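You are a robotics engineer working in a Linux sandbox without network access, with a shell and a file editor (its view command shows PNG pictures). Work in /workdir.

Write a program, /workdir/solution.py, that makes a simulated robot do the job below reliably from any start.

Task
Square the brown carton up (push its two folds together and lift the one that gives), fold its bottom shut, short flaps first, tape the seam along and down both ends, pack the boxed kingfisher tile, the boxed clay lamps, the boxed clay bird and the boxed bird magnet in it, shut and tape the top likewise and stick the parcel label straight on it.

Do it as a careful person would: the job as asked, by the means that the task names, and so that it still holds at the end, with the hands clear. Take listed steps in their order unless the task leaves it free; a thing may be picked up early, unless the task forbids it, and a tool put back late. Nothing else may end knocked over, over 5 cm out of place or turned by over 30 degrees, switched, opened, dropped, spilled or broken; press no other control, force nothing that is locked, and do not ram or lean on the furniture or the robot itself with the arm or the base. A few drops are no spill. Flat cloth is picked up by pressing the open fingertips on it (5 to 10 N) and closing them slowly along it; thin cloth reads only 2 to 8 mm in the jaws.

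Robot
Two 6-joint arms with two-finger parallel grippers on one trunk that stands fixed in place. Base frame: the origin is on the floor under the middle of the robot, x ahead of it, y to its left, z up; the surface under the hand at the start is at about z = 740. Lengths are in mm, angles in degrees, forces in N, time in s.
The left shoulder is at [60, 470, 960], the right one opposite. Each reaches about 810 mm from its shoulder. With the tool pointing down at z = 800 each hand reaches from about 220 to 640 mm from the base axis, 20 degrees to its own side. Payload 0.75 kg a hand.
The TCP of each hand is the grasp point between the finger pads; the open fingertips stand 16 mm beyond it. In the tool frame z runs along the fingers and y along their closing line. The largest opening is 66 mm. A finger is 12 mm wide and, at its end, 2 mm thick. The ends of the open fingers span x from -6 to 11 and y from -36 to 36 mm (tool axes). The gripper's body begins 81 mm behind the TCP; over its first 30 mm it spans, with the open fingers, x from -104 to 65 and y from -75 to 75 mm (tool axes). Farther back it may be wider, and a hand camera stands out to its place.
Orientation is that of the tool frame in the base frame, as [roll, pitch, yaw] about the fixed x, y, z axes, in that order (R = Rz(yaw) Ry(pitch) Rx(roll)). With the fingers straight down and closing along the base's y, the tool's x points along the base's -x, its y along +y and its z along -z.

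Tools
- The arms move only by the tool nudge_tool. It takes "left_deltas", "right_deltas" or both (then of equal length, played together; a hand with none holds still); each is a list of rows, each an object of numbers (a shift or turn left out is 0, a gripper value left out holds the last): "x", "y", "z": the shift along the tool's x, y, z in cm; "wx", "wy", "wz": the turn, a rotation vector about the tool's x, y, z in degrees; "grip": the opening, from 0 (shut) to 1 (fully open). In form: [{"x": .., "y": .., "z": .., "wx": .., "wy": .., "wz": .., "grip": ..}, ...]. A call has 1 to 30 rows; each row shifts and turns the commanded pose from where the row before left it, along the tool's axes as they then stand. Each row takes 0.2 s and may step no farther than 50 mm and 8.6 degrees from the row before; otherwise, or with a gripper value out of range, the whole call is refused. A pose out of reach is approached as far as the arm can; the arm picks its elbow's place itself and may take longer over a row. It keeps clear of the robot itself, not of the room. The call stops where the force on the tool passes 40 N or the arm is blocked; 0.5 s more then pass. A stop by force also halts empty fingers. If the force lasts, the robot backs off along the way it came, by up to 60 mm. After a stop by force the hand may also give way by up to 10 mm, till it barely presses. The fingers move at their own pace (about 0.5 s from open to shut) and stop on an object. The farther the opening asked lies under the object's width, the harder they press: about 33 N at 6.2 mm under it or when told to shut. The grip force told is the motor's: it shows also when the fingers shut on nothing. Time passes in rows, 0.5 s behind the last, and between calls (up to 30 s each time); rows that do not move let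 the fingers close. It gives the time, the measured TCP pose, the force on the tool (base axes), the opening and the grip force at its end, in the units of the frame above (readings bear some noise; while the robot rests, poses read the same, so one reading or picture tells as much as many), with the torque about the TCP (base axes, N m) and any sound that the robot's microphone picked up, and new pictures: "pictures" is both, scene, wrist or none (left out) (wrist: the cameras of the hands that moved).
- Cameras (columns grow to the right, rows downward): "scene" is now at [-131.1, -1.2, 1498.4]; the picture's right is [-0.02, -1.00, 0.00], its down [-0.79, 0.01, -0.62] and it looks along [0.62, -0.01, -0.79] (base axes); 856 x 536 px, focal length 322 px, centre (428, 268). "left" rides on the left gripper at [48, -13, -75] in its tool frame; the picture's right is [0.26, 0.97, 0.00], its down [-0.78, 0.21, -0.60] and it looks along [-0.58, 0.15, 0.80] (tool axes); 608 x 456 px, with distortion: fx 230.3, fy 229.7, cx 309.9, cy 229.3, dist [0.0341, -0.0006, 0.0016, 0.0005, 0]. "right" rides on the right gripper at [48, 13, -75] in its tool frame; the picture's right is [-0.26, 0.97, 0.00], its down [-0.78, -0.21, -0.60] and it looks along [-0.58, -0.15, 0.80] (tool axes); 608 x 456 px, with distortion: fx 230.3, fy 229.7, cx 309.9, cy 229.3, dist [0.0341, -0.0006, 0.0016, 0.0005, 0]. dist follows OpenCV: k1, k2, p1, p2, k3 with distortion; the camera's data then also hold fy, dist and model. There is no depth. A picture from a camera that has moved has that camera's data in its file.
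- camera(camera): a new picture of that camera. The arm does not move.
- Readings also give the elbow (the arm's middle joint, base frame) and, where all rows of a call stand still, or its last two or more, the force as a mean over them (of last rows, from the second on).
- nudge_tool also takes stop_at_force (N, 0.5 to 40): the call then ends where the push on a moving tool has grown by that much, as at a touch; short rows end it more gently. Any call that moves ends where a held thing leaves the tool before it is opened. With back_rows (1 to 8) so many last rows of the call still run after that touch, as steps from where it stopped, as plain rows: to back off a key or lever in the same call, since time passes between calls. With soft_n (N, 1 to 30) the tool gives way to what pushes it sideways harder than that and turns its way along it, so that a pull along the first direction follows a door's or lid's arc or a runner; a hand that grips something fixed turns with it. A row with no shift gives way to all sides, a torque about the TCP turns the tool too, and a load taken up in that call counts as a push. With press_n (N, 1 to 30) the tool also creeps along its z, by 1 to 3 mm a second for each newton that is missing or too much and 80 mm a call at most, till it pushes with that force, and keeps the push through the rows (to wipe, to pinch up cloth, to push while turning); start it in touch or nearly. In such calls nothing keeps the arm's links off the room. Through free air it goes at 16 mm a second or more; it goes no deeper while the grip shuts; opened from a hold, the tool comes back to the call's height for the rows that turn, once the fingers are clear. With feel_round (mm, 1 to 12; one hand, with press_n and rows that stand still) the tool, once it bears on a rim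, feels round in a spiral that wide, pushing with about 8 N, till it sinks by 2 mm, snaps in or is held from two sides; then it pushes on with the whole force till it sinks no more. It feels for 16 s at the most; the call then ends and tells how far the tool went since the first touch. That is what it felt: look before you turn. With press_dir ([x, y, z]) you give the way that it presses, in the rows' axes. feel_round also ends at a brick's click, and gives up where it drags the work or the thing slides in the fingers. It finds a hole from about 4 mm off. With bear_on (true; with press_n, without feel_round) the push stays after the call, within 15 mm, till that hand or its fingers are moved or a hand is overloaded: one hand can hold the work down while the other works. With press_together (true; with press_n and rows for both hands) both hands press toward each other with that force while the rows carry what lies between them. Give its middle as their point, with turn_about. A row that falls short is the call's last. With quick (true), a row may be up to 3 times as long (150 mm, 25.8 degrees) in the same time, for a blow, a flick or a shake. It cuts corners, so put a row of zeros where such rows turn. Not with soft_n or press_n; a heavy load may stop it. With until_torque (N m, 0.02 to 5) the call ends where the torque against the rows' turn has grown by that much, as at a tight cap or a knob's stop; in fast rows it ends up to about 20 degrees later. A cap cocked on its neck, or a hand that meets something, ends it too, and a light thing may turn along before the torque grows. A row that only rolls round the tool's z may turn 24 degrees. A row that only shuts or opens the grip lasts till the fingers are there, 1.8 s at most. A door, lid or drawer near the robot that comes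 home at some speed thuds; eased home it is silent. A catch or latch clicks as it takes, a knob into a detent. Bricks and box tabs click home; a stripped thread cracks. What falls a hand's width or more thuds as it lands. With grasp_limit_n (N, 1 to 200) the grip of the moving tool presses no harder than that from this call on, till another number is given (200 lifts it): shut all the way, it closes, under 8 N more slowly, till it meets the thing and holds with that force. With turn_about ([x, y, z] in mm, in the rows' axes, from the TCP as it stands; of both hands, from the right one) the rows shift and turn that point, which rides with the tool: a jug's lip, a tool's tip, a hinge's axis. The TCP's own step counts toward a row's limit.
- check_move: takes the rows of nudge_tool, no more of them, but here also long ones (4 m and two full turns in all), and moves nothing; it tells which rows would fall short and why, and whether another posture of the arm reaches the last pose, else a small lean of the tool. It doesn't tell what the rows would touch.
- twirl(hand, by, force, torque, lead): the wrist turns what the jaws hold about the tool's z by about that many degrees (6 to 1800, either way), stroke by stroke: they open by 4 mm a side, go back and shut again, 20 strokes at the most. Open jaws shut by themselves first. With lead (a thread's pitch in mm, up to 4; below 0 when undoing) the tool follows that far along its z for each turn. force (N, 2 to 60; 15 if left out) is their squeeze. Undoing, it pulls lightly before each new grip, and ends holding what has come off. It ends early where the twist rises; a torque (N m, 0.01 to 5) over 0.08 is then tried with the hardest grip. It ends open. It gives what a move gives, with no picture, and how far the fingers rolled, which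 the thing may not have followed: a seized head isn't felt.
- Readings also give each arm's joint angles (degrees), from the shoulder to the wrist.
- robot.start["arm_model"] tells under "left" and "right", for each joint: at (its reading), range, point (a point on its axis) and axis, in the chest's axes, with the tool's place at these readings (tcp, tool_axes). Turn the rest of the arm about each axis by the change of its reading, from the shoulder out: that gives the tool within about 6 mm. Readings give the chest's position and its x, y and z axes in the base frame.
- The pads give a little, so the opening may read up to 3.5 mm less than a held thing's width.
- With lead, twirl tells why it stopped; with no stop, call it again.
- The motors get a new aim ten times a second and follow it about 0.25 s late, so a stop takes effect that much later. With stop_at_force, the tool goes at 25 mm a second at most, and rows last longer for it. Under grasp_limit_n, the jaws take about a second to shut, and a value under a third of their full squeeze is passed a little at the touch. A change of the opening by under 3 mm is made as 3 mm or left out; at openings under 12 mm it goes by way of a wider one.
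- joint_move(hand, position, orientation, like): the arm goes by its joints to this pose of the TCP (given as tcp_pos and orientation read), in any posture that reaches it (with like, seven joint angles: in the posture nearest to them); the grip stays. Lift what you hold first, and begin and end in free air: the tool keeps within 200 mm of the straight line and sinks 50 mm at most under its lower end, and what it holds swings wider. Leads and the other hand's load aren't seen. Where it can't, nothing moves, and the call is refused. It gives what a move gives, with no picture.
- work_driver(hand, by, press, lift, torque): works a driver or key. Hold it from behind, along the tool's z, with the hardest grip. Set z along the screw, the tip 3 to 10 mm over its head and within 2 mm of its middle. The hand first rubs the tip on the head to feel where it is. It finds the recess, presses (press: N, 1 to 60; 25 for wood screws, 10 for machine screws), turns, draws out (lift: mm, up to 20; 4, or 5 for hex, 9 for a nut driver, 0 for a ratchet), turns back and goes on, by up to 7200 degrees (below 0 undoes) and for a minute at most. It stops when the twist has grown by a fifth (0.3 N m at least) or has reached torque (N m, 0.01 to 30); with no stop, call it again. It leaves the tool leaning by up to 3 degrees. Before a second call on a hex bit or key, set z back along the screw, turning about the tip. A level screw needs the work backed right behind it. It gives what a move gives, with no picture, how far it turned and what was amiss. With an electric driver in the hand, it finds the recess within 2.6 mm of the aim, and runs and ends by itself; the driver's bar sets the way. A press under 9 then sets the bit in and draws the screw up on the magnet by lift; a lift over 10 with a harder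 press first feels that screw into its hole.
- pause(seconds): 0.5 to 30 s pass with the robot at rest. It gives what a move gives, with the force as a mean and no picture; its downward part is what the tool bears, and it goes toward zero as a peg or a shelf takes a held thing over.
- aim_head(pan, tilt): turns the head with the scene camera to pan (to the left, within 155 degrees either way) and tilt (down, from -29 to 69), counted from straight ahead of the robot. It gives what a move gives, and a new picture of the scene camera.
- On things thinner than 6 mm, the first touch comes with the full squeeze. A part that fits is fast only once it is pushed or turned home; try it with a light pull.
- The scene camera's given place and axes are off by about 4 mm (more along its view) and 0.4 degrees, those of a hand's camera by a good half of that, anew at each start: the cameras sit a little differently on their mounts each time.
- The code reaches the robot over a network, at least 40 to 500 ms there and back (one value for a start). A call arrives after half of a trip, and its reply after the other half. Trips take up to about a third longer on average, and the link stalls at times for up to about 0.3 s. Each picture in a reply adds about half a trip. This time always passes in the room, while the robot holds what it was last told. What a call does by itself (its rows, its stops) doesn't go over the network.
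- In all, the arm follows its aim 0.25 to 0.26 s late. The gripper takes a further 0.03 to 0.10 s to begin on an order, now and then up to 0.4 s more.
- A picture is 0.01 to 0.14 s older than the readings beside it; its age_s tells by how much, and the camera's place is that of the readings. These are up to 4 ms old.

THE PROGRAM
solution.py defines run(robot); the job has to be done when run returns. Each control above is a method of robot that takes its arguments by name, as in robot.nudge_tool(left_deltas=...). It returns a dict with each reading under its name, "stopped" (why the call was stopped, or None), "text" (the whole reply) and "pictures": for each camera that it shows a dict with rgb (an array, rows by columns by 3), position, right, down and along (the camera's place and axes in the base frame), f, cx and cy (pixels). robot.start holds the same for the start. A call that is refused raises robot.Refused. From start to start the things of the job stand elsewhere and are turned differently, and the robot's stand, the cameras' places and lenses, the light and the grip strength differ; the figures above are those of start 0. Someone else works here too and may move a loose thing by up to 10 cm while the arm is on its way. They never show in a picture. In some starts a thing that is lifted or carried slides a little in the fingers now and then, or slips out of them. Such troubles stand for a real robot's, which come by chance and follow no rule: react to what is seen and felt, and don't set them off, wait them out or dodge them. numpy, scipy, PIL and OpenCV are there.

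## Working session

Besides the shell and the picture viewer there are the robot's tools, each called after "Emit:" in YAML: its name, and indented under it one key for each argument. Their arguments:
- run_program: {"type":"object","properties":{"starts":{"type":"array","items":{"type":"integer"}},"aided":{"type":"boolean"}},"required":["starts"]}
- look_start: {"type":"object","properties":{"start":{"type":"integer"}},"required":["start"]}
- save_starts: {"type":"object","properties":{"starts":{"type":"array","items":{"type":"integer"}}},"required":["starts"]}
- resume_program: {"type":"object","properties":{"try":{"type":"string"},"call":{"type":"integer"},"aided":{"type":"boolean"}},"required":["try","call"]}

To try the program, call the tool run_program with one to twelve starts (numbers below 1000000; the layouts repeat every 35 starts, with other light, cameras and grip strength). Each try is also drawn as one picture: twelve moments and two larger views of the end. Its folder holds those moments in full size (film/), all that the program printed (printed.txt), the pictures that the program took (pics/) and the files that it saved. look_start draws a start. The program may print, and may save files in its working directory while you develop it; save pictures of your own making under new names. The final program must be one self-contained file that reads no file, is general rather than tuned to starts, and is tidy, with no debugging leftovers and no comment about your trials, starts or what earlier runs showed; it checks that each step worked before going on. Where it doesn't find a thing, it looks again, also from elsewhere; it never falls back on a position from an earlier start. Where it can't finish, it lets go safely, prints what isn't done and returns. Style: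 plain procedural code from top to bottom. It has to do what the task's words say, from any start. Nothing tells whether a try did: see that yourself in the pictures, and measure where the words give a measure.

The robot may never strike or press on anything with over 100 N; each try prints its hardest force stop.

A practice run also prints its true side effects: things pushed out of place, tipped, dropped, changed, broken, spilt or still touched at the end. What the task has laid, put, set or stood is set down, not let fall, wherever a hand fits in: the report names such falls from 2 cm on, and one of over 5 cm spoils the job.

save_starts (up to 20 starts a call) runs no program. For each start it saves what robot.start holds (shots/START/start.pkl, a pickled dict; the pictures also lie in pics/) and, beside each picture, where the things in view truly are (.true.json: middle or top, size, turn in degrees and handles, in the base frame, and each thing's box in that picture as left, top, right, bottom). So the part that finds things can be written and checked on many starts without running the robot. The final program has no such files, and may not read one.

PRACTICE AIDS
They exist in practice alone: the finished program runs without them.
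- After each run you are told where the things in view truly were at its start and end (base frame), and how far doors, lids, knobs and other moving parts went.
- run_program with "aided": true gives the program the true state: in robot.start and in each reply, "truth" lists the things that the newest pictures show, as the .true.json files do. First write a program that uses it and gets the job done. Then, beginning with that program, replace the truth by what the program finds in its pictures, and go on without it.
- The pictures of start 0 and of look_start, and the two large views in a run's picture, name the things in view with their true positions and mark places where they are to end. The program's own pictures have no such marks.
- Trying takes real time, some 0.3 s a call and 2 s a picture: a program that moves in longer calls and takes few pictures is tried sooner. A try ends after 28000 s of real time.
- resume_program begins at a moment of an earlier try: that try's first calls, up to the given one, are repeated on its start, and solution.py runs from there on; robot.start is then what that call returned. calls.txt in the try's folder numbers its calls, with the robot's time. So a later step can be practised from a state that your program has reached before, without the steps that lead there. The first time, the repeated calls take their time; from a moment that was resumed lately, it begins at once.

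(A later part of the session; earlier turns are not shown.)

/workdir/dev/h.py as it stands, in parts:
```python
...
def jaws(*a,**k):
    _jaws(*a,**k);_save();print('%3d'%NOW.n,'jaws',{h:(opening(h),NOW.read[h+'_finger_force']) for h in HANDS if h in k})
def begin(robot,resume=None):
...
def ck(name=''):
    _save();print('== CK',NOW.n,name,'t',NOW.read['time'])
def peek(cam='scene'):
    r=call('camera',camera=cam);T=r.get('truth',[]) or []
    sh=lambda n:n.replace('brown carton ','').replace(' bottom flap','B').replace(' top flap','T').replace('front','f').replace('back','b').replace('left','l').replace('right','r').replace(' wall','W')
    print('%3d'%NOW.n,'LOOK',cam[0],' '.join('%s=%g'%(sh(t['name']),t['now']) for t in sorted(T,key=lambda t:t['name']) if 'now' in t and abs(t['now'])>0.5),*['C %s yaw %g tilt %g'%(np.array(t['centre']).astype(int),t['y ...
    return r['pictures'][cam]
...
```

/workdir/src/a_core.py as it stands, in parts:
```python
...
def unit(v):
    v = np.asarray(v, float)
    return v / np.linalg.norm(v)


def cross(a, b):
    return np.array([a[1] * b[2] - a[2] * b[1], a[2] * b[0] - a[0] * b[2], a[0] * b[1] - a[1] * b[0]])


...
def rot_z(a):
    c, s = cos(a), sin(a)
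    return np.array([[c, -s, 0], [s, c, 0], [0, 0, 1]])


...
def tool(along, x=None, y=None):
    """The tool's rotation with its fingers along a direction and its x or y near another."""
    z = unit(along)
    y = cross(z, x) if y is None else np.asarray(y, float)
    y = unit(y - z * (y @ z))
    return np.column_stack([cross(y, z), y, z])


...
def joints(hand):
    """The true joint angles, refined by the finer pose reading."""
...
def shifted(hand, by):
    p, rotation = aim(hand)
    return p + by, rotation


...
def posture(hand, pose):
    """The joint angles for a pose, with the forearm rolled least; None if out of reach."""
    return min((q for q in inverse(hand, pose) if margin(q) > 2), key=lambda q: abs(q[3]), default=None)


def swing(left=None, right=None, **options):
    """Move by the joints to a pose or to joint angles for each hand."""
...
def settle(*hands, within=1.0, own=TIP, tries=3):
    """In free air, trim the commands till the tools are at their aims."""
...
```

Emit:
run_program:
  starts: [1]
  aided: true

```text
start 1: the program ran to its end; ended at 33 s after 33 calls; force stops 0; side effects: sh carton right is still touched; sh carton left is still touched; picture: runs/027_start1/film.png
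truly, at the start (base frame, mm): brown carton middle [426.0, 110.0, 742.0], turned -88.0 degrees; boxed kingfisher tile middle [507.0, 516.0, 765.0], turned 157.0 degrees; brown carton inside top [382.0, 109.0, 818.0], turned -88.0 degrees; boxed clay lamps middle [310.0, 370.0, 767.0], turned 96.0 degrees; boxed clay bird middle [347.0, 485.0, 770.0], turned -3.0 degrees; boxed bird magnet middle [396.0, 339.0, 763.0], turned 55.0 degrees; parcel label middle [429.0, -378.0, 827.0], turned -92.0 degrees; brown carton back bottom flap middle [343.0, -43.0, 751.0], turned to 0.0 degrees (shut 90.0, open 0.0); brown carton back wall middle [432.0, -40.0, 751.0], turned to 178.0 degrees (shut 90.0, open 0.0); brown carton front bottom flap middle [338.0, 107.0, 742.0], turned to 0.0 degrees (shut 90.0, open 0.0); brown carton left bottom flap middle [340.0, 137.0, 748.0], turned to 0.0 degrees (shut 90.0, open 0.0); brown carton left wall middle [425.0, 140.0, 748.0], turned to 2.0 degrees (shut 90.0, open 0.0); brown carton back top flap middle [521.0, -36.0, 751.0], turned to 0.0 degrees (shut 90.0, open 0.0); brown carton front top flap middle [515.0, 114.0, 742.0], turned to 0.0 degrees (shut 90.0, open 0.0); brown carton left top flap middle [510.0, 144.0, 748.0], turned to 0.0 degrees (shut 90.0, open 0.0); order ware board middle [430.0, 384.0, 746.0], turned -88.0 degrees
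truly, at the end (base frame, mm): brown carton middle [429.0, 105.0, 743.0], turned -88.0 degrees; boxed kingfisher tile middle [507.0, 516.0, 765.0], turned 157.0 degrees; boxed clay lamps middle [310.0, 370.0, 767.0], turned 96.0 degrees; boxed clay bird middle [347.0, 485.0, 770.0], turned -3.0 degrees; boxed bird magnet middle [396.0, 339.0, 763.0], turned 55.0 degrees; parcel label middle [429.0, -378.0, 827.0], turned -92.0 degrees; brown carton left wall middle [425.0, 185.0, 817.0], turned to 69.3 degrees (shut 90.0, open 0.0); brown carton left bottom flap middle [340.0, 181.0, 816.0], turned to 0.0 degrees (shut 90.0, open 0.0); brown carton back wall middle [429.0, 51.0, 887.0], turned to 110.7 degrees (shut 90.0, open 0.0); brown carton back bottom flap middle [341.0, 48.0, 886.0], turned to 0.0 degrees (shut 90.0, open 0.0); brown carton right wall middle [433.0, -29.0, 814.0], turned to 69.3 degrees (shut 90.0, open 0.0); brown carton right bottom flap middle [348.0, -32.0, 812.0], turned to -0.0 degrees (shut 90.0, open 0.0); brown carton front bottom flap middle [340.0, 102.0, 743.0], turned to 0.7 degrees (shut 90.0, open 0.0); brown carton left top flap middle [510.0, 188.0, 818.0], turned to 0.0 degrees (shut 90.0, open 0.0); brown carton back top flap middle [518.0, 55.0, 888.0], turned to 0.0 degrees (shut 90.0, open 0.0); brown carton right top flap middle [518.0, -25.0, 815.0], turned to -0.0 degrees (shut 90.0, open 0.0)
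truly, parts that move: brown carton back bottom flap turns from 90 (shut) to 0 (open) degrees: 0 at the start, 0 to 0 on the way, 0 at the end; brown carton back wall turns from 90 (shut) to 0 (open) degrees: 178 at the start, 110.7 to 178 on the way, 110.7 at the end; brown carton front bottom flap turns from 90 (shut) to 0 (open) degrees: 0 at the start, 0 to 0.7 on the way, 0.7 at the end; brown carton left bottom flap turns from 90 (shut) to 0 (open) degrees: 0 at the start, 0 to 0 on the way, 0 at the end; brown carton left wall turns from 90 (shut) to 0 (open) degrees: 2 at the start, 2 to 69.3 on the way, 69.3 at the end; brown carton back top flap turns from 90 (shut) to 0 (open) degrees: 0 at the start, 0 to 0 on the way, 0 at the end; brown carton front top flap turns from 90 (shut) to 0 (open) degrees: 0 at the start, 0 to 0 on the way, 0 at the end; brown carton left top flap turns from 90 (shut) to 0 (open) degrees: 0 at the start, 0 to 0 on the way, 0 at the end
 750.5] miss [ 1.1 -0.3  1.9] F [-3.9 -3.2  1.2] g 66.0
 10 LOOK r bW=178 lW=2 C [426 110 742] yaw -88 tilt 0
 11 LOOK l bW=178 lW=2 C [426 110 742] yaw -88 tilt 0
 12 l tip [386.8 216.  742.7] miss [-0.5  2.3 -1.4] F [-4.7  9.1  7.6] g 0.0 | r tip [ 400.1 -145.1  750.4] miss [0.2 1.  1.8] F [-3.8 -7.7  1.1] g 66.0
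 13 LOOK s bW=178 lW=2 C [427 110 742] yaw -88 tilt 0
 14 l tip [387.1 215.9 742.7] miss [-0.2  2.2 -1.4] F [-6.  20.2 10.2] g 0.0 | r tip [ 400.3 -144.9  749.8] miss [0.4 1.2 1.2] F [ -5.4 -20.8   5.1] g 66.0
 15 LOOK s bW=178 lW=2 C [427 110 742] yaw -88 tilt 0
 16 l tip [387.1 215.8 742.6] miss [-0.2  2.1 -1.5] F [-6.2 32.3 11.7] g 0.0 | r tip [ 400.7 -144.8  749.8] miss [0.8 1.3 1.2] F [ -4.6 -32.    5. ] g 66.0
 17 LOOK s bW=178 lW=2 C [427 110 742] yaw -88 tilt 0
== CK 17 pushed t 18.9
 18 l tip [386.9 213.3 742.6] miss [-0.5 -0.4 -1.5] F [-3.5 28.8 10.1] g 0.0 | r tip [ 399.6 -147.5  749.7] miss [-0.3 -1.8 -4.2] F [  5.6 -17.9  -2.4] g 66.0
 19 LOOK s bW=178 lW=2 C [427 107 742] yaw -88 tilt 0
 20 l tip [386.9 212.5 742.5] miss [-0.5 -1.2 -1.6] F [-3.  27.2  6.2] g 0.0 | r tip [ 399.  -148.3  754.9] miss [-0.9 -3.3 -6.9] F [  5.3 -18.5  -3.3] g 66.0
 21 LOOK s bW=176.1 lW=3.9 C [427 107 742] yaw -88 tilt 0
 22 l tip [387.2 211.1 742.7] miss [-0.2 -2.6 -1.4] F [-1.5 22.6  5.3] g 0.0 | r tip [ 397.6 -148.8  765.3] miss [-2.2 -5.5 -6.8] F [  3.9 -16.9  -1.9] g 66.0
 23 LOOK s bW=171.9 lW=8.1 C [427 105 742] yaw -89 tilt 0
 24 l tip [387.4 211.1 742.6] miss [ 0.1 -2.7 -1.5] F [-0.9 13.9 11.1] g 0.0 | r tip [ 400.2 -146.3  778.3] miss [ 0.5 -6.  -6.6] F [  3.8 -11.6  -1.6] g 66.0
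 25 LOOK s bW=166.9 lW=13.1 C [427 105 742] yaw -88 tilt 0
 26 l tip [387.5 211.5 742.7] miss [ 0.1 -2.2 -1.4] F [-1.2  7.2  7.2] g 0.0 | r tip [ 402.8 -138.2  802.8] miss [ 3.3 -6.2 -4. ] F [ -0.3 -10.4  -1.1] g 66.0
 27 LOOK s bW=157 lW=23 C [428 106 742] yaw -88 tilt 0
 28 l tip [388.1 212.8 742.7] miss [ 0.7 -1.  -1.4] F [ 0.1  3.3 10. ] g 0.0 | r tip [ 401.2 -105.1  849.9] miss [ 2.8 -3.   0.4] F [ 0.9 -6.8  1.4] g 66.0
 29 LOOK s bW=134 lW=46 C [429 106 742] yaw -88 tilt 0
 30 l tip [388.1 213.1 742.7] miss [ 0.7 -0.6 -1.4] F [-1.9  5.5 10.9] g 0.0 | r tip [398.9 -55.6 882.8] miss [ 2.3 -3.3  0.3] F [-2.7 -6.9  3.9] g 66.0
 31 LOOK s bW=110.8 fB=0.7 lW=69.2 rW=69.2 C [429 105 743] yaw -88 tilt 1
== CK 31 open t 32.3
 32 LOOK r bW=110.7 fB=0.7 lW=69.3 rW=69.3 C [429 105 743] yaw -88 tilt 1
 33 LOOK l bW=110.7 fB=0.7 lW=69.3 rW=69.3 C [429 105 743] yaw -88 tilt 1
```

```bash
cd /workdir && cat > solution.py <<'E'
exec(open('/workdir/dev/h.py').read())
def run(robot):
    begin(robot,('027_start1',31))
    c,e,n=NOW.c,NOW.e,NOW.nn
    EDGE=np.array([0,-33,16.])
    RR=lambda a:tool(-e*sin(a)-Z*cos(a),x=-n)
    go(left=shifted('left',Z*25-e*12),push={'left':0*Z},speed=60);peek()
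    go(left=shifted('left',Z*130-e*40))
    H=c+105*e-35*n+3.5*Z+e*4
    for th,P in ((80,3),(90,3)):
        d=e*cos(th)+Z*sin(th)
        go(right=at(H+150*d,RR(18+.3*th),EDGE),speed=50,push={'right':-d*P});peek()
    ck('ninety')
    G=tool(n*cos(35)-Z*sin(35),x=-Z)
    t=NOW.T['brown carton left bottom flap'];print(t)
    pl=np.array(t['centre'])-n*12
    ARM['left'].push_at=np.zeros(3)
    swing(left=(pl-G[:,2]*70-e*70+Z*30,G));jaws(left=66)
    go(left=(pl-G[:,2]*60,G));peek('left')
    go(left=(pl,G),speed=60);settle('left',own=np.zeros(3),within=2);peek('left')
    jaws(left=0,limit=20);peek()
    ck('leftpinch')
    go(right=shifted('right',Z*30+e*25),push={'right':0*Z},speed=60);peek()
    t=NOW.T['brown carton right bottom flap'];print(t)
    pr=np.array(t['centre'])-n*12
    ARM['right'].push_at=np.zeros(3)
    swing(right=(pr-G[:,2]*70+e*70+Z*60,G))
    go(right=(pr-G[:,2]*60,G));peek('right')
    go(right=(pr,G),speed=60);settle('right',own=np.zeros(3),within=2);peek('right')
    jaws(right=0,limit=6);peek()
    ck('both')
    print(joints('left'),joints('right'))
E
```

```text
(no output)
```

Emit:
resume_program:
  try: "runs/027_start1"
  call: 31
  aided: true

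```text
start 1: the program ran to its end; ended at 71 s after 28 calls; force stops 0; side effects: none; picture: runs/028_start1/film.png
truly, at the start (base frame, mm): brown carton middle [426.0, 110.0, 742.0], turned -88.0 degrees; boxed kingfisher tile middle [507.0, 516.0, 765.0], turned 157.0 degrees; brown carton inside top [382.0, 109.0, 818.0], turned -88.0 degrees; boxed clay lamps middle [310.0, 370.0, 767.0], turned 96.0 degrees; boxed clay bird middle [347.0, 485.0, 770.0], turned -3.0 degrees; boxed bird magnet middle [396.0, 339.0, 763.0], turned 55.0 degrees; parcel label middle [429.0, -378.0, 827.0], turned -92.0 degrees; brown carton back bottom flap middle [343.0, -43.0, 751.0], turned to 0.0 degrees (shut 90.0, open 0.0); brown carton back wall middle [432.0, -40.0, 751.0], turned to 178.0 degrees (shut 90.0, open 0.0); brown carton front bottom flap middle [338.0, 107.0, 742.0], turned to 0.0 degrees (shut 90.0, open 0.0); brown carton left bottom flap middle [340.0, 137.0, 748.0], turned to 0.0 degrees (shut 90.0, open 0.0); brown carton left wall middle [425.0, 140.0, 748.0], turned to 2.0 degrees (shut 90.0, open 0.0); brown carton back top flap middle [521.0, -36.0, 751.0], turned to 0.0 degrees (shut 90.0, open 0.0); brown carton front top flap middle [515.0, 114.0, 742.0], turned to 0.0 degrees (shut 90.0, open 0.0); brown carton left top flap middle [510.0, 144.0, 748.0], turned to 0.0 degrees (shut 90.0, open 0.0); order ware board middle [430.0, 384.0, 746.0], turned -88.0 degrees
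truly, at the end (base frame, mm): brown carton middle [322.0, 245.0, 766.0], turned -84.0 degrees; boxed kingfisher tile middle [507.0, 516.0, 765.0], turned 157.0 degrees; brown carton inside top [279.0, 223.0, 840.0], turned -84.0 degrees; boxed clay lamps middle [310.0, 370.0, 767.0], turned 96.0 degrees; boxed clay bird middle [347.0, 485.0, 770.0], turned -3.0 degrees; parcel label middle [429.0, -378.0, 827.0], turned -92.0 degrees; brown carton back bottom flap middle [250.0, 91.0, 810.0], turned to 0.0 degrees (shut 90.0, open 0.0); brown carton right bottom flap middle [257.0, 62.0, 762.0], turned to 0.6 degrees (shut 90.0, open 0.0); brown carton back wall middle [338.0, 101.0, 810.0], turned to 151.2 degrees (shut 90.0, open 0.0); brown carton left wall middle [318.0, 275.0, 814.0], turned to 28.8 degrees (shut 90.0, open 0.0); brown carton left top flap middle [403.0, 284.0, 814.0], turned to 0.1 degrees (shut 90.0, open 0.0); brown carton left bottom flap middle [234.0, 266.0, 814.0], turned to -0.8 degrees (shut 90.0, open 0.0); brown carton back top flap middle [426.0, 111.0, 810.0], turned to -0.0 degrees (shut 90.0, open 0.0); brown carton front bottom flap middle [233.0, 235.0, 766.0], turned to 0.9 degrees (shut 90.0, open 0.0); order ware board middle [430.0, 384.0, 746.0], turned -88.0 degrees; blue tape gun middle [427.0, -245.0, 781.0], turned -2.0 degrees
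truly, parts that move: brown carton back bottom flap turns from 90 (shut) to 0 (open) degrees: 0 at the start, 0 to 0 on the way, 0 at the end; brown carton back wall turns from 90 (shut) to 0 (open) degrees: 178 at the start, 95 to 178 on the way, 151.2 at the end; brown carton front bottom flap turns from 90 (shut) to 0 (open) degrees: 0 at the start, 0 to 0.9 on the way, 0.9 at the end; brown carton left bottom flap turns from 90 (shut) to 0 (open) degrees: 0 at the start, -0.8 to 0 on the way, -0.8 at the end; brown carton left wall turns from 90 (shut) to 0 (open) degrees: 2 at the start, 2 to 85 on the way, 28.8 at the end; brown carton back top flap turns from 90 (shut) to 0 (open) degrees: 0 at the start, 0 to 0 on the way, -0 at the end; brown carton front top flap turns from 90 (shut) to 0 (open) degrees: 0 at the start, 0 to 1 on the way, 1 at the end; brown carton left top flap turns from 90 (shut) to 0 (open) degrees: 0 at the start, 0 to 0.1 on the way, 0.1 at the end
.8 -1.8] F [-0.7  1.8 -3.1] g 0.0
 35 r tip [396.  -30.2 886.6] miss [ 0.2 -4.  -4.6] F [-3.5 -6.   0. ] g 66.0
 36 LOOK s bW=108.4 fB=0.7 lW=71.6 rW=71.6 C [407 177 833] yaw -99 tilt 37
 37 r tip [394.2  -4.7 886.5] miss [-0.6 -4.6 -7. ] F [-3.7 -6.   0.4] g 66.0
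 38 LOOK s bW=95 fB=0.7 lW=85 rW=85 C [412 182 829] yaw -97 tilt 39
== CK 38 ninety t 40.0
{'name': 'brown carton left bottom flap', 'centre': [356.0, 213.0, 967.0], 'handles': [[332.0, 196.0, 991.0]], 'moves': 'turns', 'axis': [0.2, -0.66, 0.72], 'pivot': [393.0, 215.0, 958.0], 'now': 0.0, 'shut_open': [90.0, 0.0]}
 39 l tip [ 283.8  280.1 1036.8] miss [-0.4 -0.4 -0.3] F [ 1.7 -3.9  1. ] g 0.0
 40 jaws {'left': (65.8, 0.0)}
 41 l tip [292.4 211.7 997.9] miss [-2.5  0.8 -3.5] F [-0.8  3.5 -0.7] g 65.8
 42 LOOK l bW=151.2 lB=-0.8 lW=28.8 rB=0.6 rT=1.2 rW=28.8 C [322 245 766] yaw -84 tilt 13
 43 l tip [342.7 213.6 965. ] miss [-1.3  1.  -2. ] F [-1.5  2.   0.7] g 65.8
 44 l tip [345.3 213.  966.2] miss [ 1.2  0.4 -0.8] F [ 0.1 -1.6 -2.1] g 65.8
 45 LOOK l bW=151.2 lB=-0.8 lW=28.8 rB=0.6 rT=1.2 rW=28.8 C [322 245 766] yaw -84 tilt 13
 46 jaws {'left': (0.0, 0.0)}
 47 LOOK s bW=151.2 fB=0.9 fT=1 lB=-0.8 lW=28.8 rB=0.6 C [322 245 766] yaw -84 tilt 13
== CK 47 leftpinch t 54.0
 48 r tip [395.4 -26.3 920.4] miss [-0.3 -1.1 -3.1] F [ 4.5  4.  -0.8] g 66.0
 49 LOOK s bW=151.2 fB=0.9 fT=1 lB=-0.8 lW=28.8 rB=0.6 C [322 245 766] yaw -84 tilt 13
{'name': 'brown carton right bottom flap', 'centre': [257.0, 62.0, 762.0], 'handles': [[225.0, 81.0, 756.0]], 'moves': 'turns', 'axis': [-0.11, 0.96, -0.27], 'pivot': [295.0, 66.0, 762.0], 'now': 0.6, 'shut_open': [90.0, 0.0]}
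 50 r tip [190.3 -10.3 861.3] miss [ 0.2  0.1 -0.8] F [-0.2  0.5  1.6] g 66.0
 51 r tip [193.2  15.5 838.6] miss [ -2.7 -44.4  42.2] F [-0.5 -6.   3.4] g 65.8
 52 LOOK r bW=151.2 fB=0.9 lB=-0.8 lW=28.8 rB=0.6 C [322 245 766] yaw -84 tilt 13
 53 r tip [193.3  15.7 838.5] miss [-51.7 -45.9  76.5] F [ 0.7 -6.3  4.2] g 66.0
 54 r tip [193.6  16.5 838.3] miss [-51.4 -45.1  76.3] F [-0.6 -5.7  4.9] g 66.0
 55 r tip [193.6  16.5 838.3] miss [-51.4 -45.1  76.3] F [ 0.  -4.8  4.8] g 66.0
 56 r tip [193.7  16.6 838.3] miss [-51.3 -45.   76.3] F [ 0.3 -5.1  3.9] g 66.0
 57 LOOK r bW=151.2 fB=0.9 lB=-0.8 lW=28.8 rB=0.6 C [322 245 766] yaw -84 tilt 13
 58 jaws {'right': (0.0, 0.1)}
 59 LOOK s bW=151.2 fB=0.9 lB=-0.8 lW=28.8 rB=0.6 C [322 245 766] yaw -84 tilt 13
== CK 59 both t 70.5
[ 64.9  -2.3 128.4 -70.4  52.9 113. ] [ 93.6  42.8  85.7 -60.7  70.2 123.8]
```

```bash
cd /workdir && head -8 runs/028_start1/printed.txt; python3 dev/sheet.py 028 scene 2 1.6 200 100 600 380
```

```text
 32 l tip [387.6 228.3 766. ] miss [ 0.7  2.6 -3.1] F [ 3.7 -0.6 -4.4] g 0.0
 33 LOOK s bW=111.6 fB=0.7 lW=68.4 rW=68.4 C [426 120 755] yaw -89 tilt 6
 34 l tip [385.7 266.5 897.3] miss [ 0.1  0.8 -1.8] F [-0.7  1.8 -3.1] g 0.0
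 35 r tip [396.  -30.2 886.6] miss [ 0.2 -4.  -4.6] F [-3.5 -6.   0. ] g 66.0
 36 LOOK s bW=108.4 fB=0.7 lW=71.6 rW=71.6 C [407 177 833] yaw -99 tilt 37
 37 r tip [394.2  -4.7 886.5] miss [-0.6 -4.6 -7. ] F [-3.7 -6.   0.4] g 66.0
 38 LOOK s bW=95 fB=0.7 lW=85 rW=85 C [412 182 829] yaw -97 tilt 39
== CK 38 ninety t 40.0
/workdir/runs/028_start1 7
```

View /workdir/tmp/a.png

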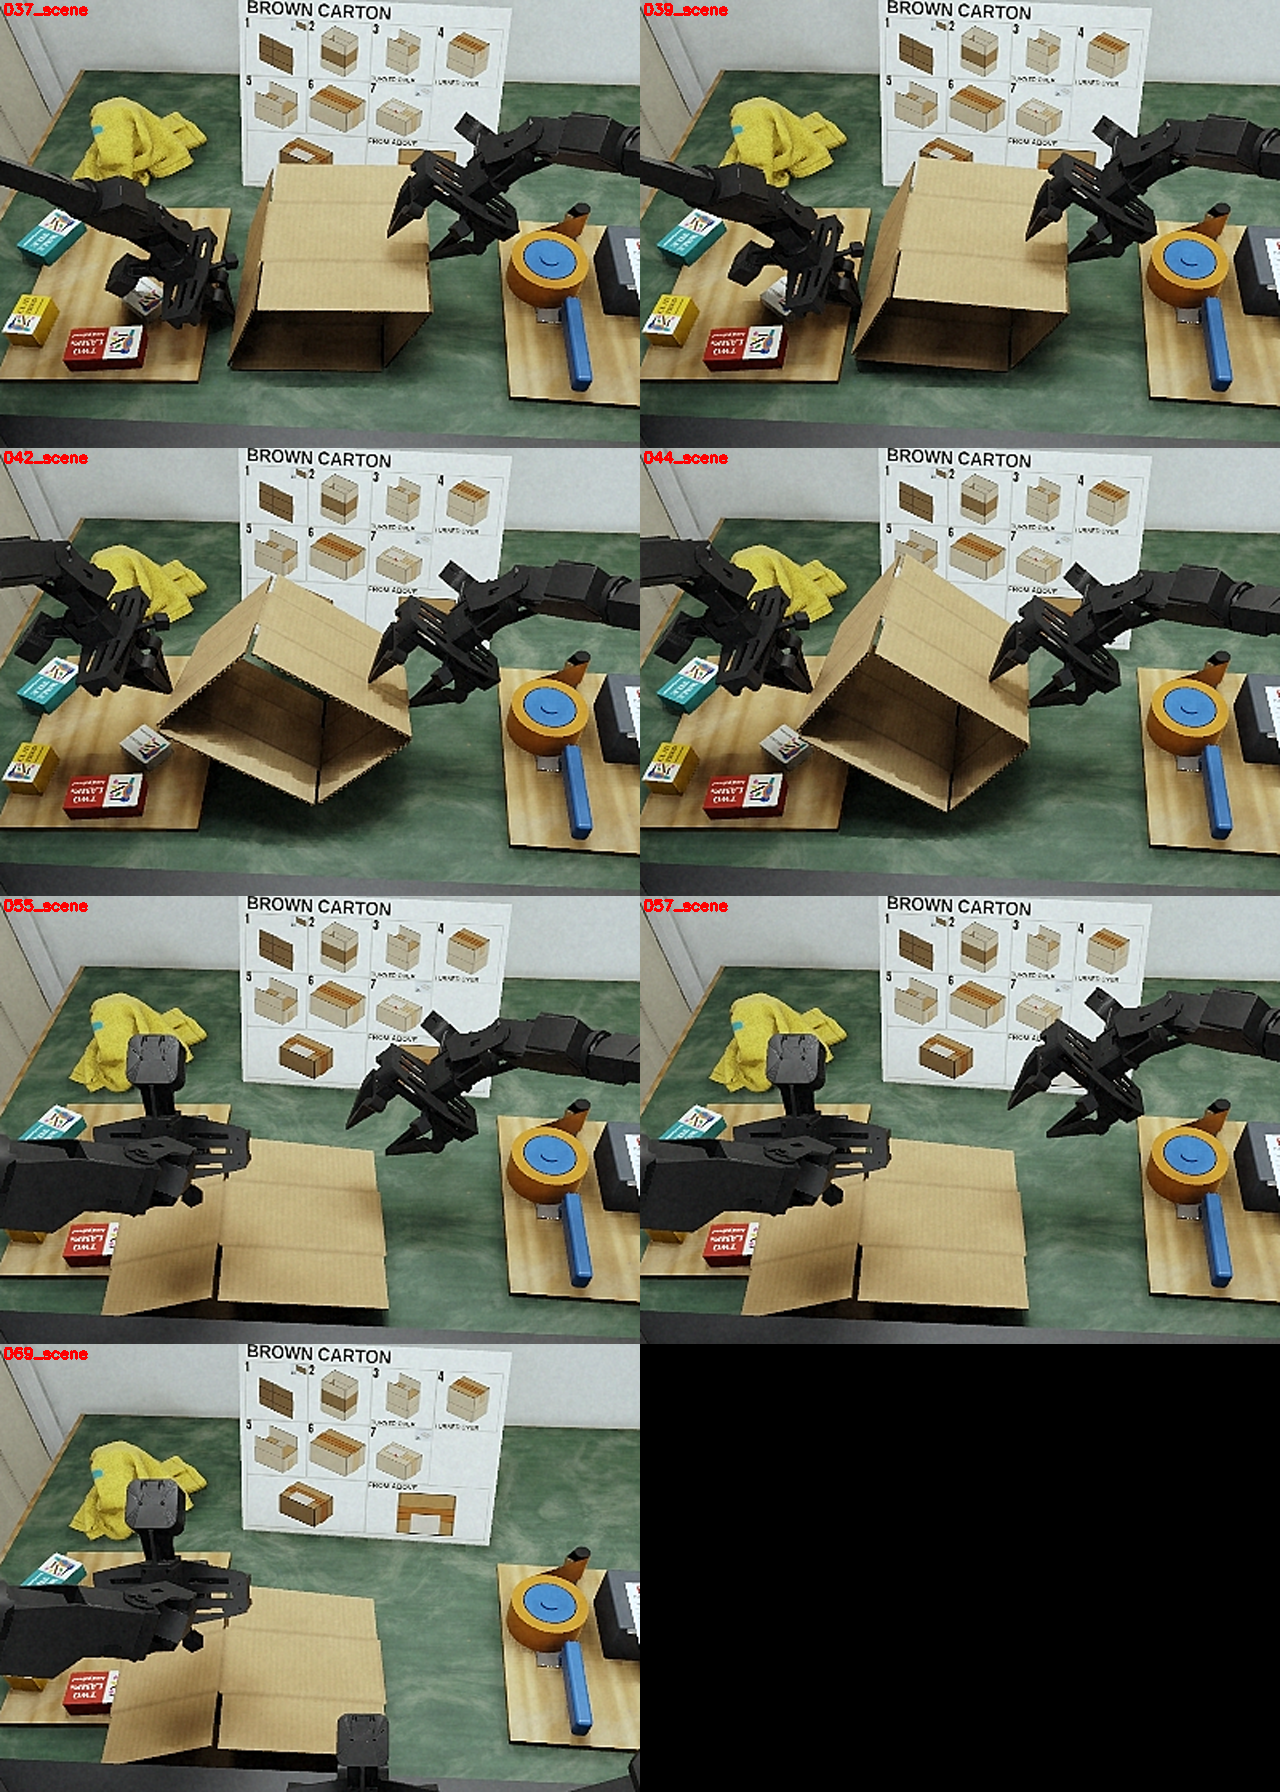

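```bash
cd /workdir && python3 - <<'E'
s=open('solution.py').read()
a=s.index("    go(left=shifted('left',Z*25");b=s.index("    ck('ninety')")
s=s[:a]+'''    H=c+105*e-35*n+3.5*Z+e*4
    d=e*cos(73)+Z*sin(73)
    go(right=at(H+150*d,RR(18+.3*73),EDGE),speed=50,push={'right':-d*8});peek()
    go(left=shifted('left',-e*5),push={'left':0*Z},speed=60);peek()
    go(left=shifted('left',Z*25-e*12),speed=60);peek()
    go(left=shifted('left',Z*130-e*40))
    for th,P in ((80,8),(90,8)):
        d=e*cos(th)+Z*sin(th)
        go(right=at(H+150*d,RR(18+.3*th),EDGE),speed=50,push={'right':-d*P});peek()
'''+s[b:]
s=s.replace("    G=tool(n*cos(35)","    if NOW.T['brown carton']['tilt']>5: return\n    G=tool(n*cos(35)")
open('solution.py','w').write(s)
E
```

```text
(no output)
```

Emit:
resume_program:
  try: "runs/027_start1"
  call: 31
  aided: true

```text
start 1: the program ran to its end; ended at 74 s after 29 calls; force stops 0; side effects: sh carton left bottom is still touched; sh carton right bottom is still touched; picture: runs/029_start1/film.png
truly, at the start (base frame, mm): brown carton middle [426.0, 110.0, 742.0], turned -88.0 degrees; boxed kingfisher tile middle [507.0, 516.0, 765.0], turned 157.0 degrees; brown carton inside top [382.0, 109.0, 818.0], turned -88.0 degrees; boxed clay lamps middle [310.0, 370.0, 767.0], turned 96.0 degrees; boxed clay bird middle [347.0, 485.0, 770.0], turned -3.0 degrees; boxed bird magnet middle [396.0, 339.0, 763.0], turned 55.0 degrees; parcel label middle [429.0, -378.0, 827.0], turned -92.0 degrees; brown carton back bottom flap middle [343.0, -43.0, 751.0], turned to 0.0 degrees (shut 90.0, open 0.0); brown carton back wall middle [432.0, -40.0, 751.0], turned to 178.0 degrees (shut 90.0, open 0.0); brown carton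 front bottom flap middle [338.0, 107.0, 742.0], turned to 0.0 degrees (shut 90.0, open 0.0); brown carton left bottom flap middle [340.0, 137.0, 748.0], turned to 0.0 degrees (shut 90.0, open 0.0); brown carton left wall middle [425.0, 140.0, 748.0], turned to 2.0 degrees (shut 90.0, open 0.0); brown carton back top flap middle [521.0, -36.0, 751.0], turned to 0.0 degrees (shut 90.0, open 0.0); brown carton front top flap middle [515.0, 114.0, 742.0], turned to 0.0 degrees (shut 90.0, open 0.0); brown carton left top flap middle [510.0, 144.0, 748.0], turned to 0.0 degrees (shut 90.0, open 0.0); order ware board middle [430.0, 384.0, 746.0], turned -88.0 degrees
truly, at the end (base frame, mm): brown carton middle [430.0, 126.0, 788.0], turned -88.0 degrees; boxed kingfisher tile middle [507.0, 516.0, 765.0], turned 157.0 degrees; brown carton inside top [385.0, 158.0, 857.0], turned -88.0 degrees; boxed clay lamps middle [310.0, 370.0, 767.0], turned 96.0 degrees; boxed clay bird middle [347.0, 486.0, 770.0], turned -3.0 degrees; boxed bird magnet middle [396.0, 339.0, 763.0], turned 55.0 degrees; parcel label middle [429.0, -378.0, 827.0], turned -92.0 degrees; brown carton left bottom flap middle [343.0, 221.0, 820.0], turned to -0.3 degrees (shut 90.0, open 0.0); brown carton right bottom flap middle [348.0, 26.0, 910.0], turned to -1.5 degrees (shut 90.0, open 0.0); brown carton left wall middle [428.0, 223.0, 820.0], turned to 64.0 degrees (shut 90.0, open 0.0); brown carton right wall middle [433.0, 29.0, 909.0], turned to 64.0 degrees (shut 90.0, open 0.0); brown carton front bottom flap middle [341.0, 124.0, 789.0], turned to 0.7 degrees (shut 90.0, open 0.0); brown carton back bottom flap middle [342.0, 124.0, 942.0], turned to 0.0 degrees (shut 90.0, open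 0.0); brown carton back wall middle [431.0, 126.0, 941.0], turned to 116.0 degrees (shut 90.0, open 0.0); brown carton left top flap middle [513.0, 225.0, 819.0], turned to 0.0 degrees (shut 90.0, open 0.0); brown carton right top flap middle [518.0, 31.0, 909.0], turned to -0.0 degrees (shut 90.0, open 0.0)
truly, parts that move: brown carton back bottom flap turns from 90 (shut) to 0 (open) degrees: 0 at the start, 0 to 0 on the way, 0 at the end; brown carton back wall turns from 90 (shut) to 0 (open) degrees: 178 at the start, 100.9 to 178 on the way, 116 at the end; brown carton front bottom flap turns from 90 (shut) to 0 (open) degrees: 0 at the start, 0 to 0.7 on the way, 0.7 at the end; brown carton left bottom flap turns from 90 (shut) to 0 (open) degrees: 0 at the start, -1.8 to 1.7 on the way, -0.3 at the end; brown carton left wall turns from 90 (shut) to 0 (open) degrees: 2 at the start, 2 to 79.1 on the way, 64 at the end; brown carton back top flap turns from 90 (shut) to 0 (open) degrees: 0 at the start, 0 to 0 on the way, 0 at the end; brown carton front top flap turns from 90 (shut) to 0 (open) degrees: 0 at the start, 0 to 0 on the way, 0 at the end; brown carton left top flap turns from 90 (shut) to 0 (open) degrees: 0 at the start, 0 to 0 on the way, 0 at the end
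8 -1.2] F [ 4.2 -1.4 -2.4] g 0.0
 35 LOOK s bW=109.6 fB=0.7 lW=70.4 rW=70.4 C [428 110 742] yaw -88 tilt 0
 36 l tip [387.4 230.9 769.4] miss [0.6 0.2 0.3] F [ 4.1 -1.1 -2.9] g 0.0
 37 LOOK s bW=121.1 fB=0.7 lW=58.9 rW=58.9 C [428 134 745] yaw -90 tilt 2
 38 l tip [383.8 271.4 897.7] miss [-1.5  0.7 -1.4] F [-0.7  0.4 -2.6] g 0.0
 39 r tip [393.7 -31.7 880.8] miss [ -2.1  -5.5 -10.4] F [-3.4 -5.3  0.9] g 66.0
 40 LOOK s bW=116.7 lB=1.7 lW=63.3 rW=63.3 C [427 139 743] yaw -90 tilt 1
 41 r tip [394.8  -4.5 888.2] miss [-0.  -4.3 -5.3] F [-3.9 -6.8  5.3] g 65.8
 42 LOOK s bW=104.8 lB=1.5 lW=75.2 rW=75.2 C [428 139 742] yaw -89 tilt 0
== CK 42 ninety t 42.8
{'name': 'brown carton left bottom flap', 'centre': [342.0, 225.0, 817.0], 'handles': [[312.0, 217.0, 840.0]], 'moves': 'turns', 'axis': [0.0, -0.26, 0.97], 'pivot': [380.0, 226.0, 817.0], 'now': 1.5, 'shut_open': [90.0, 0.0]}
 43 l tip [268.9 291.2 887.2] miss [-1.3 -1.3  0. ] F [ 1.5 -4.  -2.5] g 0.0
 44 jaws {'left': (65.8, 0.2)}
 45 l tip [281.8 224.9 849.8] miss [ 1.   2.  -1.6] F [-0.4  3.   1.6] g 65.8
 46 LOOK l bW=104.3 fB=0.7 lB=1.5 lW=75.7 rW=75.7 C [428 139 742] yaw -89 tilt 0
 47 l tip [328.2 226.8 814. ] miss [-1.8  2.2 -3. ] F [-1.8  2.8  1.9] g 65.8
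 48 l tip [330.2 224.7 817.4] miss [0.2 0.2 0.4] F [-1.3  1.4 -2.8] g 65.8
 49 LOOK l bW=104.1 fB=0.7 lB=1.5 lW=75.9 rW=75.9 C [428 139 742] yaw -89 tilt 0
 50 jaws {'left': (4.6, 16.7)}
 51 LOOK s bW=100.9 fB=0.7 lB=-1.7 lW=79.1 rW=79.1 C [429 133 742] yaw -90 tilt 0
== CK 51 leftpinch t 57.3
 52 r tip [395.7 -24.1 921. ] miss [-0.   1.1 -2.5] F [ 4.1  4.5 -1.3] g 66.0
 53 LOOK s bW=112.6 fB=0.7 lB=0.6 lW=67.4 rW=67.4 C [430 127 780] yaw -89 tilt 21
{'name': 'brown carton right bottom flap', 'centre': [347.0, 24.0, 893.0], 'handles': [[317.0, 24.0, 869.0]], 'moves': 'turns', 'axis': [0.0, 0.03, -1.0], 'pivot': [385.0, 25.0, 894.0], 'now': -0.0, 'shut_open': [90.0, 0.0]}
 54 r tip [279.3 -48.2 990.1] miss [-0.9  0.2 -3. ] F [ 1.1  5.  -1.1] g 66.0
 55 r tip [284.1  19.9 926.6] miss [-1.8 -2.  -0.8] F [-0.7 -4.8  0.5] g 66.0
 56 LOOK r bW=116.2 fB=0.7 lW=63.8 rW=63.8 C [430 127 787] yaw -89 tilt 25
 57 r tip [335.   23.6 893.6] miss [0.  0.  0.6] F [-1.3 -5.2  1.2] g 66.0
 58 LOOK r bW=116.2 fB=0.7 lW=63.8 rW=63.8 C [430 127 787] yaw -88 tilt 25
 59 jaws {'right': (3.1, 8.7)}
 60 LOOK s bW=116 fB=0.7 lW=64 rB=-1.5 rW=64 C [430 126 788] yaw -88 tilt 25
== CK 60 both t 73.4
[ 66.9  22.1 137.  -96.1  50.1 155.1] [ 77.   40.1  78.6 -63.2  62.4 107.4]
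```

```bash
cd /workdir
cat > solution.py <<'E'
exec(open('/workdir/dev/h.py').read())
def run(robot):
    begin(robot,('029_start1',51))
    c,e,n=NOW.c,NOW.e,NOW.nn
    EDGE=np.array([0,-33,16.])
    RR=lambda a:tool(-e*sin(a)-Z*cos(a),x=-n)
    pl,G=aim('left')
    p=pl+e*211+n*66.5;p[2]=893
    go(right=at(p,RR(45),EDGE),speed=50,push={'right':0*Z});peek()
    arc=lambda a:(pl+210*(sin(a)*Z+(1-cos(a))*e),G)
    go(left=[arc(a) for a in (6,12,18)],speed=100);peek()
    go(left=[arc(a) for a in (24,30,35)],speed=100);peek()
    go(left=[arc(a) for a in (28,21,14,7,0)],speed=100);peek()
    go(right=shifted('right',Z*30+e*25),speed=60);peek()
    ck('overbent')
    pr=pl+e*213.5
    ARM['right'].push_at=np.zeros(3)
    swing(right=(pr-G[:,2]*70+e*70+Z*60,G))
    go(right=(pr-G[:,2]*60,G))
    go(right=(pr,G),speed=60);settle('right',own=np.zeros(3),within=2)
    jaws(right=0,limit=5);peek()
    ck('both')
    print(joints('left'),joints('right'))
    M0=(pl+pr)/2
    def hands(M,yaw,flip,br):
        Rz=rot_z(yaw);ee=Rz@e;nn=Rz@n
        T=lambda b:tool(nn*cos(b)-Z*sin(b),x=-Z*cos(b)-nn*sin(b))
        return (M-ee*106.75,T(35+flip)),(M+ee*106.75,T(br))
    goal=np.array([400,40,740+76+101+51+6.])
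    steps=[(M0+Z*60,0,0,35)]+[(M0+(goal-M0)*s+Z*(60*(1-s)+45*sin(180*s)+15*s),50*s*s,90*s,35+35*s) for s in np.linspace(0,1,10)[1:]]
    for k in (slice(0,4),slice(4,7),slice(7,10)):
        P=[hands(*s) for s in steps[k]]
        go([p[0] for p in P],[p[1] for p in P],speed=100,spin=25);peek();print(joints('left'),joints('right'))
    ck('flipped')
E
```

```text
(no output)
```

Emit:
resume_program:
  try: "runs/029_start1"
  call: 51
  aided: true

```text
start 1: the program ran to its end; ended at 94 s after 22 calls; force stops 0; side effects: sh carton left bottom is still touched; sh carton right bottom is still touched; picture: runs/030_start1/film.png
truly, at the start (base frame, mm): brown carton middle [426.0, 110.0, 742.0], turned -88.0 degrees; boxed kingfisher tile middle [507.0, 516.0, 765.0], turned 157.0 degrees; brown carton inside top [382.0, 109.0, 818.0], turned -88.0 degrees; boxed clay lamps middle [310.0, 370.0, 767.0], turned 96.0 degrees; boxed clay bird middle [347.0, 485.0, 770.0], turned -3.0 degrees; boxed bird magnet middle [396.0, 339.0, 763.0], turned 55.0 degrees; parcel label middle [429.0, -378.0, 827.0], turned -92.0 degrees; brown carton back bottom flap middle [343.0, -43.0, 751.0], turned to 0.0 degrees (shut 90.0, open 0.0); brown carton back wall middle [432.0, -40.0, 751.0], turned to 178.0 degrees (shut 90.0, open 0.0); brown carton front bottom flap middle [338.0, 107.0, 742.0], turned to 0.0 degrees (shut 90.0, open 0.0); brown carton left bottom flap middle [340.0, 137.0, 748.0], turned to 0.0 degrees (shut 90.0, open 0.0); brown carton left wall middle [425.0, 140.0, 748.0], turned to 2.0 degrees (shut 90.0, open 0.0); brown carton back top flap middle [521.0, -36.0, 751.0], turned to 0.0 degrees (shut 90.0, open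 0.0); brown carton front top flap middle [515.0, 114.0, 742.0], turned to 0.0 degrees (shut 90.0, open 0.0); brown carton left top flap middle [510.0, 144.0, 748.0], turned to 0.0 degrees (shut 90.0, open 0.0); order ware board middle [430.0, 384.0, 746.0], turned -88.0 degrees
truly, at the end (base frame, mm): brown carton middle [357.0, -14.0, 890.0], turned -35.0 degrees; boxed kingfisher tile middle [509.0, 518.0, 765.0], turned 156.0 degrees; brown carton inside top [399.0, 49.0, 937.0], turned -35.0 degrees; boxed clay lamps middle [310.0, 373.0, 767.0], turned 95.0 degrees; boxed clay bird middle [349.0, 489.0, 770.0], turned -4.0 degrees; boxed bird magnet middle [396.0, 342.0, 763.0], turned 54.0 degrees; parcel label middle [429.0, -378.0, 827.0], turned -92.0 degrees; brown carton left bottom flap middle [314.0, 105.0, 976.0], turned to 0.9 degrees (shut 90.0, open 0.0); brown carton right bottom flap middle [490.0, -16.0, 980.0], turned to -0.4 degrees (shut 90.0, open 0.0); brown carton right wall middle [493.0, -14.0, 895.0], turned to 85.9 degrees (shut 90.0, open 0.0); brown carton left wall middle [317.0, 107.0, 891.0], turned to 85.9 degrees (shut 90.0, open 0.0); brown carton front bottom flap middle [354.0, -15.0, 979.0], turned to 1.2 degrees (shut 90.0, open 0.0); brown carton back bottom flap middle [449.0, 104.0, 984.0], turned to 1.1 degrees (shut 90.0, open 0.0); brown carton back wall middle [452.0, 107.0, 896.0], turned to 94.1 degrees (shut 90.0, open 0.0); brown carton right top flap middle [496.0, -13.0, 810.0], turned to -0.0 degrees (shut 90.0, open 0.0); brown carton left top flap middle [320.0, 109.0, 806.0], turned to 0.0 degrees (shut 90.0, open 0.0)
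truly, parts that move: brown carton back bottom flap turns from 90 (shut) to 0 (open) degrees: 0 at the start, 0 to 1.1 on the way, 1.1 at the end; brown carton back wall turns from 90 (shut) to 0 (open) degrees: 178 at the start, 57.5 to 178 on the way, 94.1 at the end; brown carton front bottom flap turns from 90 (shut) to 0 (open) degrees: 0 at the start, 0 to 2.2 on the way, 1.2 at the end; brown carton left bottom flap turns from 90 (shut) to 0 (open) degrees: 0 at the start, -1.8 to 2.1 on the way, 0.9 at the end; brown carton left wall turns from 90 (shut) to 0 (open) degrees: 2 at the start, 2 to 122.5 on the way, 85.9 at the end; brown carton back top flap turns from 90 (shut) to 0 (open) degrees: 0 at the start, 0 to 0 on the way, 0 at the end; brown carton front top flap turns from 90 (shut) to 0 (open) degrees: 0 at the start, 0 to 0 on the way, 0 at the end; brown carton left top flap turns from 90 (shut) to 0 (open) degrees: 0 at the start, 0 to 0 on the way, 0 at the end
 52 r tip [405.7  14.8 893.9] miss [ 1.9 -1.2  0.9] F [-3.9 -5.6  1.2] g 66.0
 53 LOOK s bW=93.4 fB=0.7 lB=2 lW=86.6 rW=86.6 C [435 130 742] yaw -87 tilt 0
 54 l tip [329.6 216.8 880.4] miss [-0.8  2.5 -1.5] F [-0.1  3.2 -4.2] g 2.6
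 55 LOOK s bW=75.1 fB=0.7 lW=104.9 rW=104.9 C [433 124 772] yaw -86 tilt 17
 56 l tip [330.3 189.5 936.4] miss [-1.   2.8 -1.1] F [ 0.6  2.3 -3.6] g 2.6
 57 LOOK s bW=57.5 fB=0.7 lB=-0.6 lW=122.5 rW=122.5 C [433 110 800] yaw -86 tilt 34
 58 l tip [331.1 225.4 819.2] miss [1.1 0.9 2.2] F [-1.6  1.6  6. ] g 2.9
 59 LOOK s bW=91.3 fB=0.7 lB=1.1 lW=88.7 rW=88.7 C [434 127 742] yaw -86 tilt 0
 60 r tip [404.8  -7.9 919.8] miss [ 0.1  1.1 -3.2] F [ 4.9  4.3 -0.9] g 66.0
 61 LOOK s bW=91.9 fB=0.7 lB=0.6 lW=88.1 rW=88.1 C [434 126 742] yaw -87 tilt 0
== CK 61 overbent t 69.7
 62 r tip [282.7 -59.5 922. ] miss [0.1 1.2 4.8] F [ 0.6  3.4 -0.9] g 66.0
 63 r tip [286.9   9.5 851.8] miss [-1.4 -0.   0.4] F [-0.2 -4.9  1. ] g 66.0
 64 r tip [338.1   9.9 818.5] miss [ 0.6 -1.3  1.5] F [-1.4 -4.9  2.1] g 66.0
 65 r tip [337.4  11.7 816.6] miss [-0.   0.5 -0.4] F [-0.6 -5.   2.1] g 66.0
 66 jaws {'right': (3.5, 3.6)}
 67 LOOK s bB=1.1 bW=91.2 fB=2.2 lB=1.8 lW=88.8 rW=88.8 C [427 118 745] yaw -91 tilt 2
== CK 67 both t 83.4
[ 67.1  22.8 137.6 -96.8  50.6 156. ] [ 76.7  46.8  82.9 -68.8  58.2 118.6]
 68 l tip [339.8 198.2 950.4] miss [-2.   0.4 -2.9] F [-3.3  4.  -1.5] g 2.6 | r tip [369.7 -13.1 952.5] miss [-0.1  0.8 -0.8] F [ 0.4  0.3 -2.9] g 3.1
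 69 LOOK s bB=1.1 bW=93 fB=1.2 lB=1.7 lW=87 rB=-1.2 rW=87 C [400  98 841] yaw -83 tilt 29
[ 55.2   2.6 112.1 -26.5  56.7  75.8] [ 68.4  27.2  82.6 -46.3  56.   83. ]
 70 l tip [332.3 163.2 988.6] miss [-1.8 -0.1 -2.1] F [-4.9  3.8 -2.5] g 2.6 | r tip [422.4 -30.5 991. ] miss [0.7 0.9 0.3] F [-3.2 -5.  -1.6] g 3.1
 71 LOOK s bB=1.1 bW=93.7 fB=1.2 lB=1.2 lW=86.3 rB=-0.9 rW=86.3 C [365  60 871] yaw -64 tilt 59
[46.1 12.1 88.2  4.9 81.6 69.5] [ 56.   25.1  73.5 -19.3  55.3  39. ]
 72 l tip [315.8 105.6 988.3] miss [-0.1 -0.1 -0.7] F [ 4.5 -4.5  0.1] g 2.6 | r tip [485.2 -25.6 988. ] miss [ 1.1  0.1 -1. ] F [-6.8 -6.3 -2.9] g 3.1
 73 LOOK s bB=1.1 bW=94.1 fB=1.2 lB=0.9 lW=85.9 rW=85.9 C [357 -14 890] yaw -35 tilt 88
[40.1 15.5 90.1 35.9 76.2 82.7] [45.5 43.5 39.1  2.3 77.6 -6.3]
== CK 73 flipped t 93.5
```

```bash
cd /workdir && cat > solution.py <<'E'
exec(open('/workdir/dev/h.py').read())
def frame():
    T=NOW.T;g=lambda s:np.array(T['brown carton '+s]['pivot'])
    l,r=g('left bottom flap'),g('right bottom flap');return (l+r)/2,unit((r-l)*[1,1,0])
def fold(C,outs,half,angles,r=48,tilt=30):
    R={h:tool(-o*sin(tilt)-Z*cos(tilt),y=o) for h,o in outs.items()}
    for h in HANDS:
        alt=R[h]@rot_z(180);p=C+outs[h]*half+Z*50
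        qa,qb=posture(h,at(p,R[h],TIP)),posture(h,at(p,alt,TIP))
        if qa is None or (qb is not None and abs(qb[5])<abs(qa[5])): R[h]=alt
    P=lambda h,o,z:at(C+outs[h]*(half+o)+Z*z,R[h],TIP)
    swing(*[P(h,30,125) for h in HANDS]);print(joints('left'),joints('right'))
    go(*[P(h,25,r) for h in HANDS])
    A=lambda h,a:P(h,-r*sin(a)+5.5*cos(a),r*cos(a)+4.5*sin(a))
    for part in angles:
        go(*[[A(h,a) for a in part] for h in HANDS],speed=60);peek()
    go(*[shifted(h,Z*60+outs[h]*15) for h in HANDS],speed=80);peek()
    go(*[shifted(h,Z*90+outs[h]*50) for h in HANDS])
def run(robot):
    begin(robot,('030_start1',73))
    go(shifted('left',-Z*26),shifted('right',-Z*26),speed=40);peek()
    jaws(left=30,right=30)
    go(*[shifted(h,Z*70) for h in HANDS]);peek();jaws(left=0,right=0)
    ck('standing')
    for k,t in NOW.T.items():
        if 'bottom' in k: print(k,t['pivot'],t['centre'],t['handles'])
    C,e=frame();m=cross(Z,e)
    for h in HANDS: ARM[h].push_at=TIP
    fold(C,{'left':-e,'right':e},105,[(0,15,30,45,60),(75,90),(105,122)])
    peek();ck('short')
    C,e=frame();m=cross(Z,e)
    fold(C+4*Z,{'left':m,'right':-m},75,[(0,15,30,45,60),(75,90),(105,120)])
    peek();ck('long')
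E
```

```text
(no output)
```

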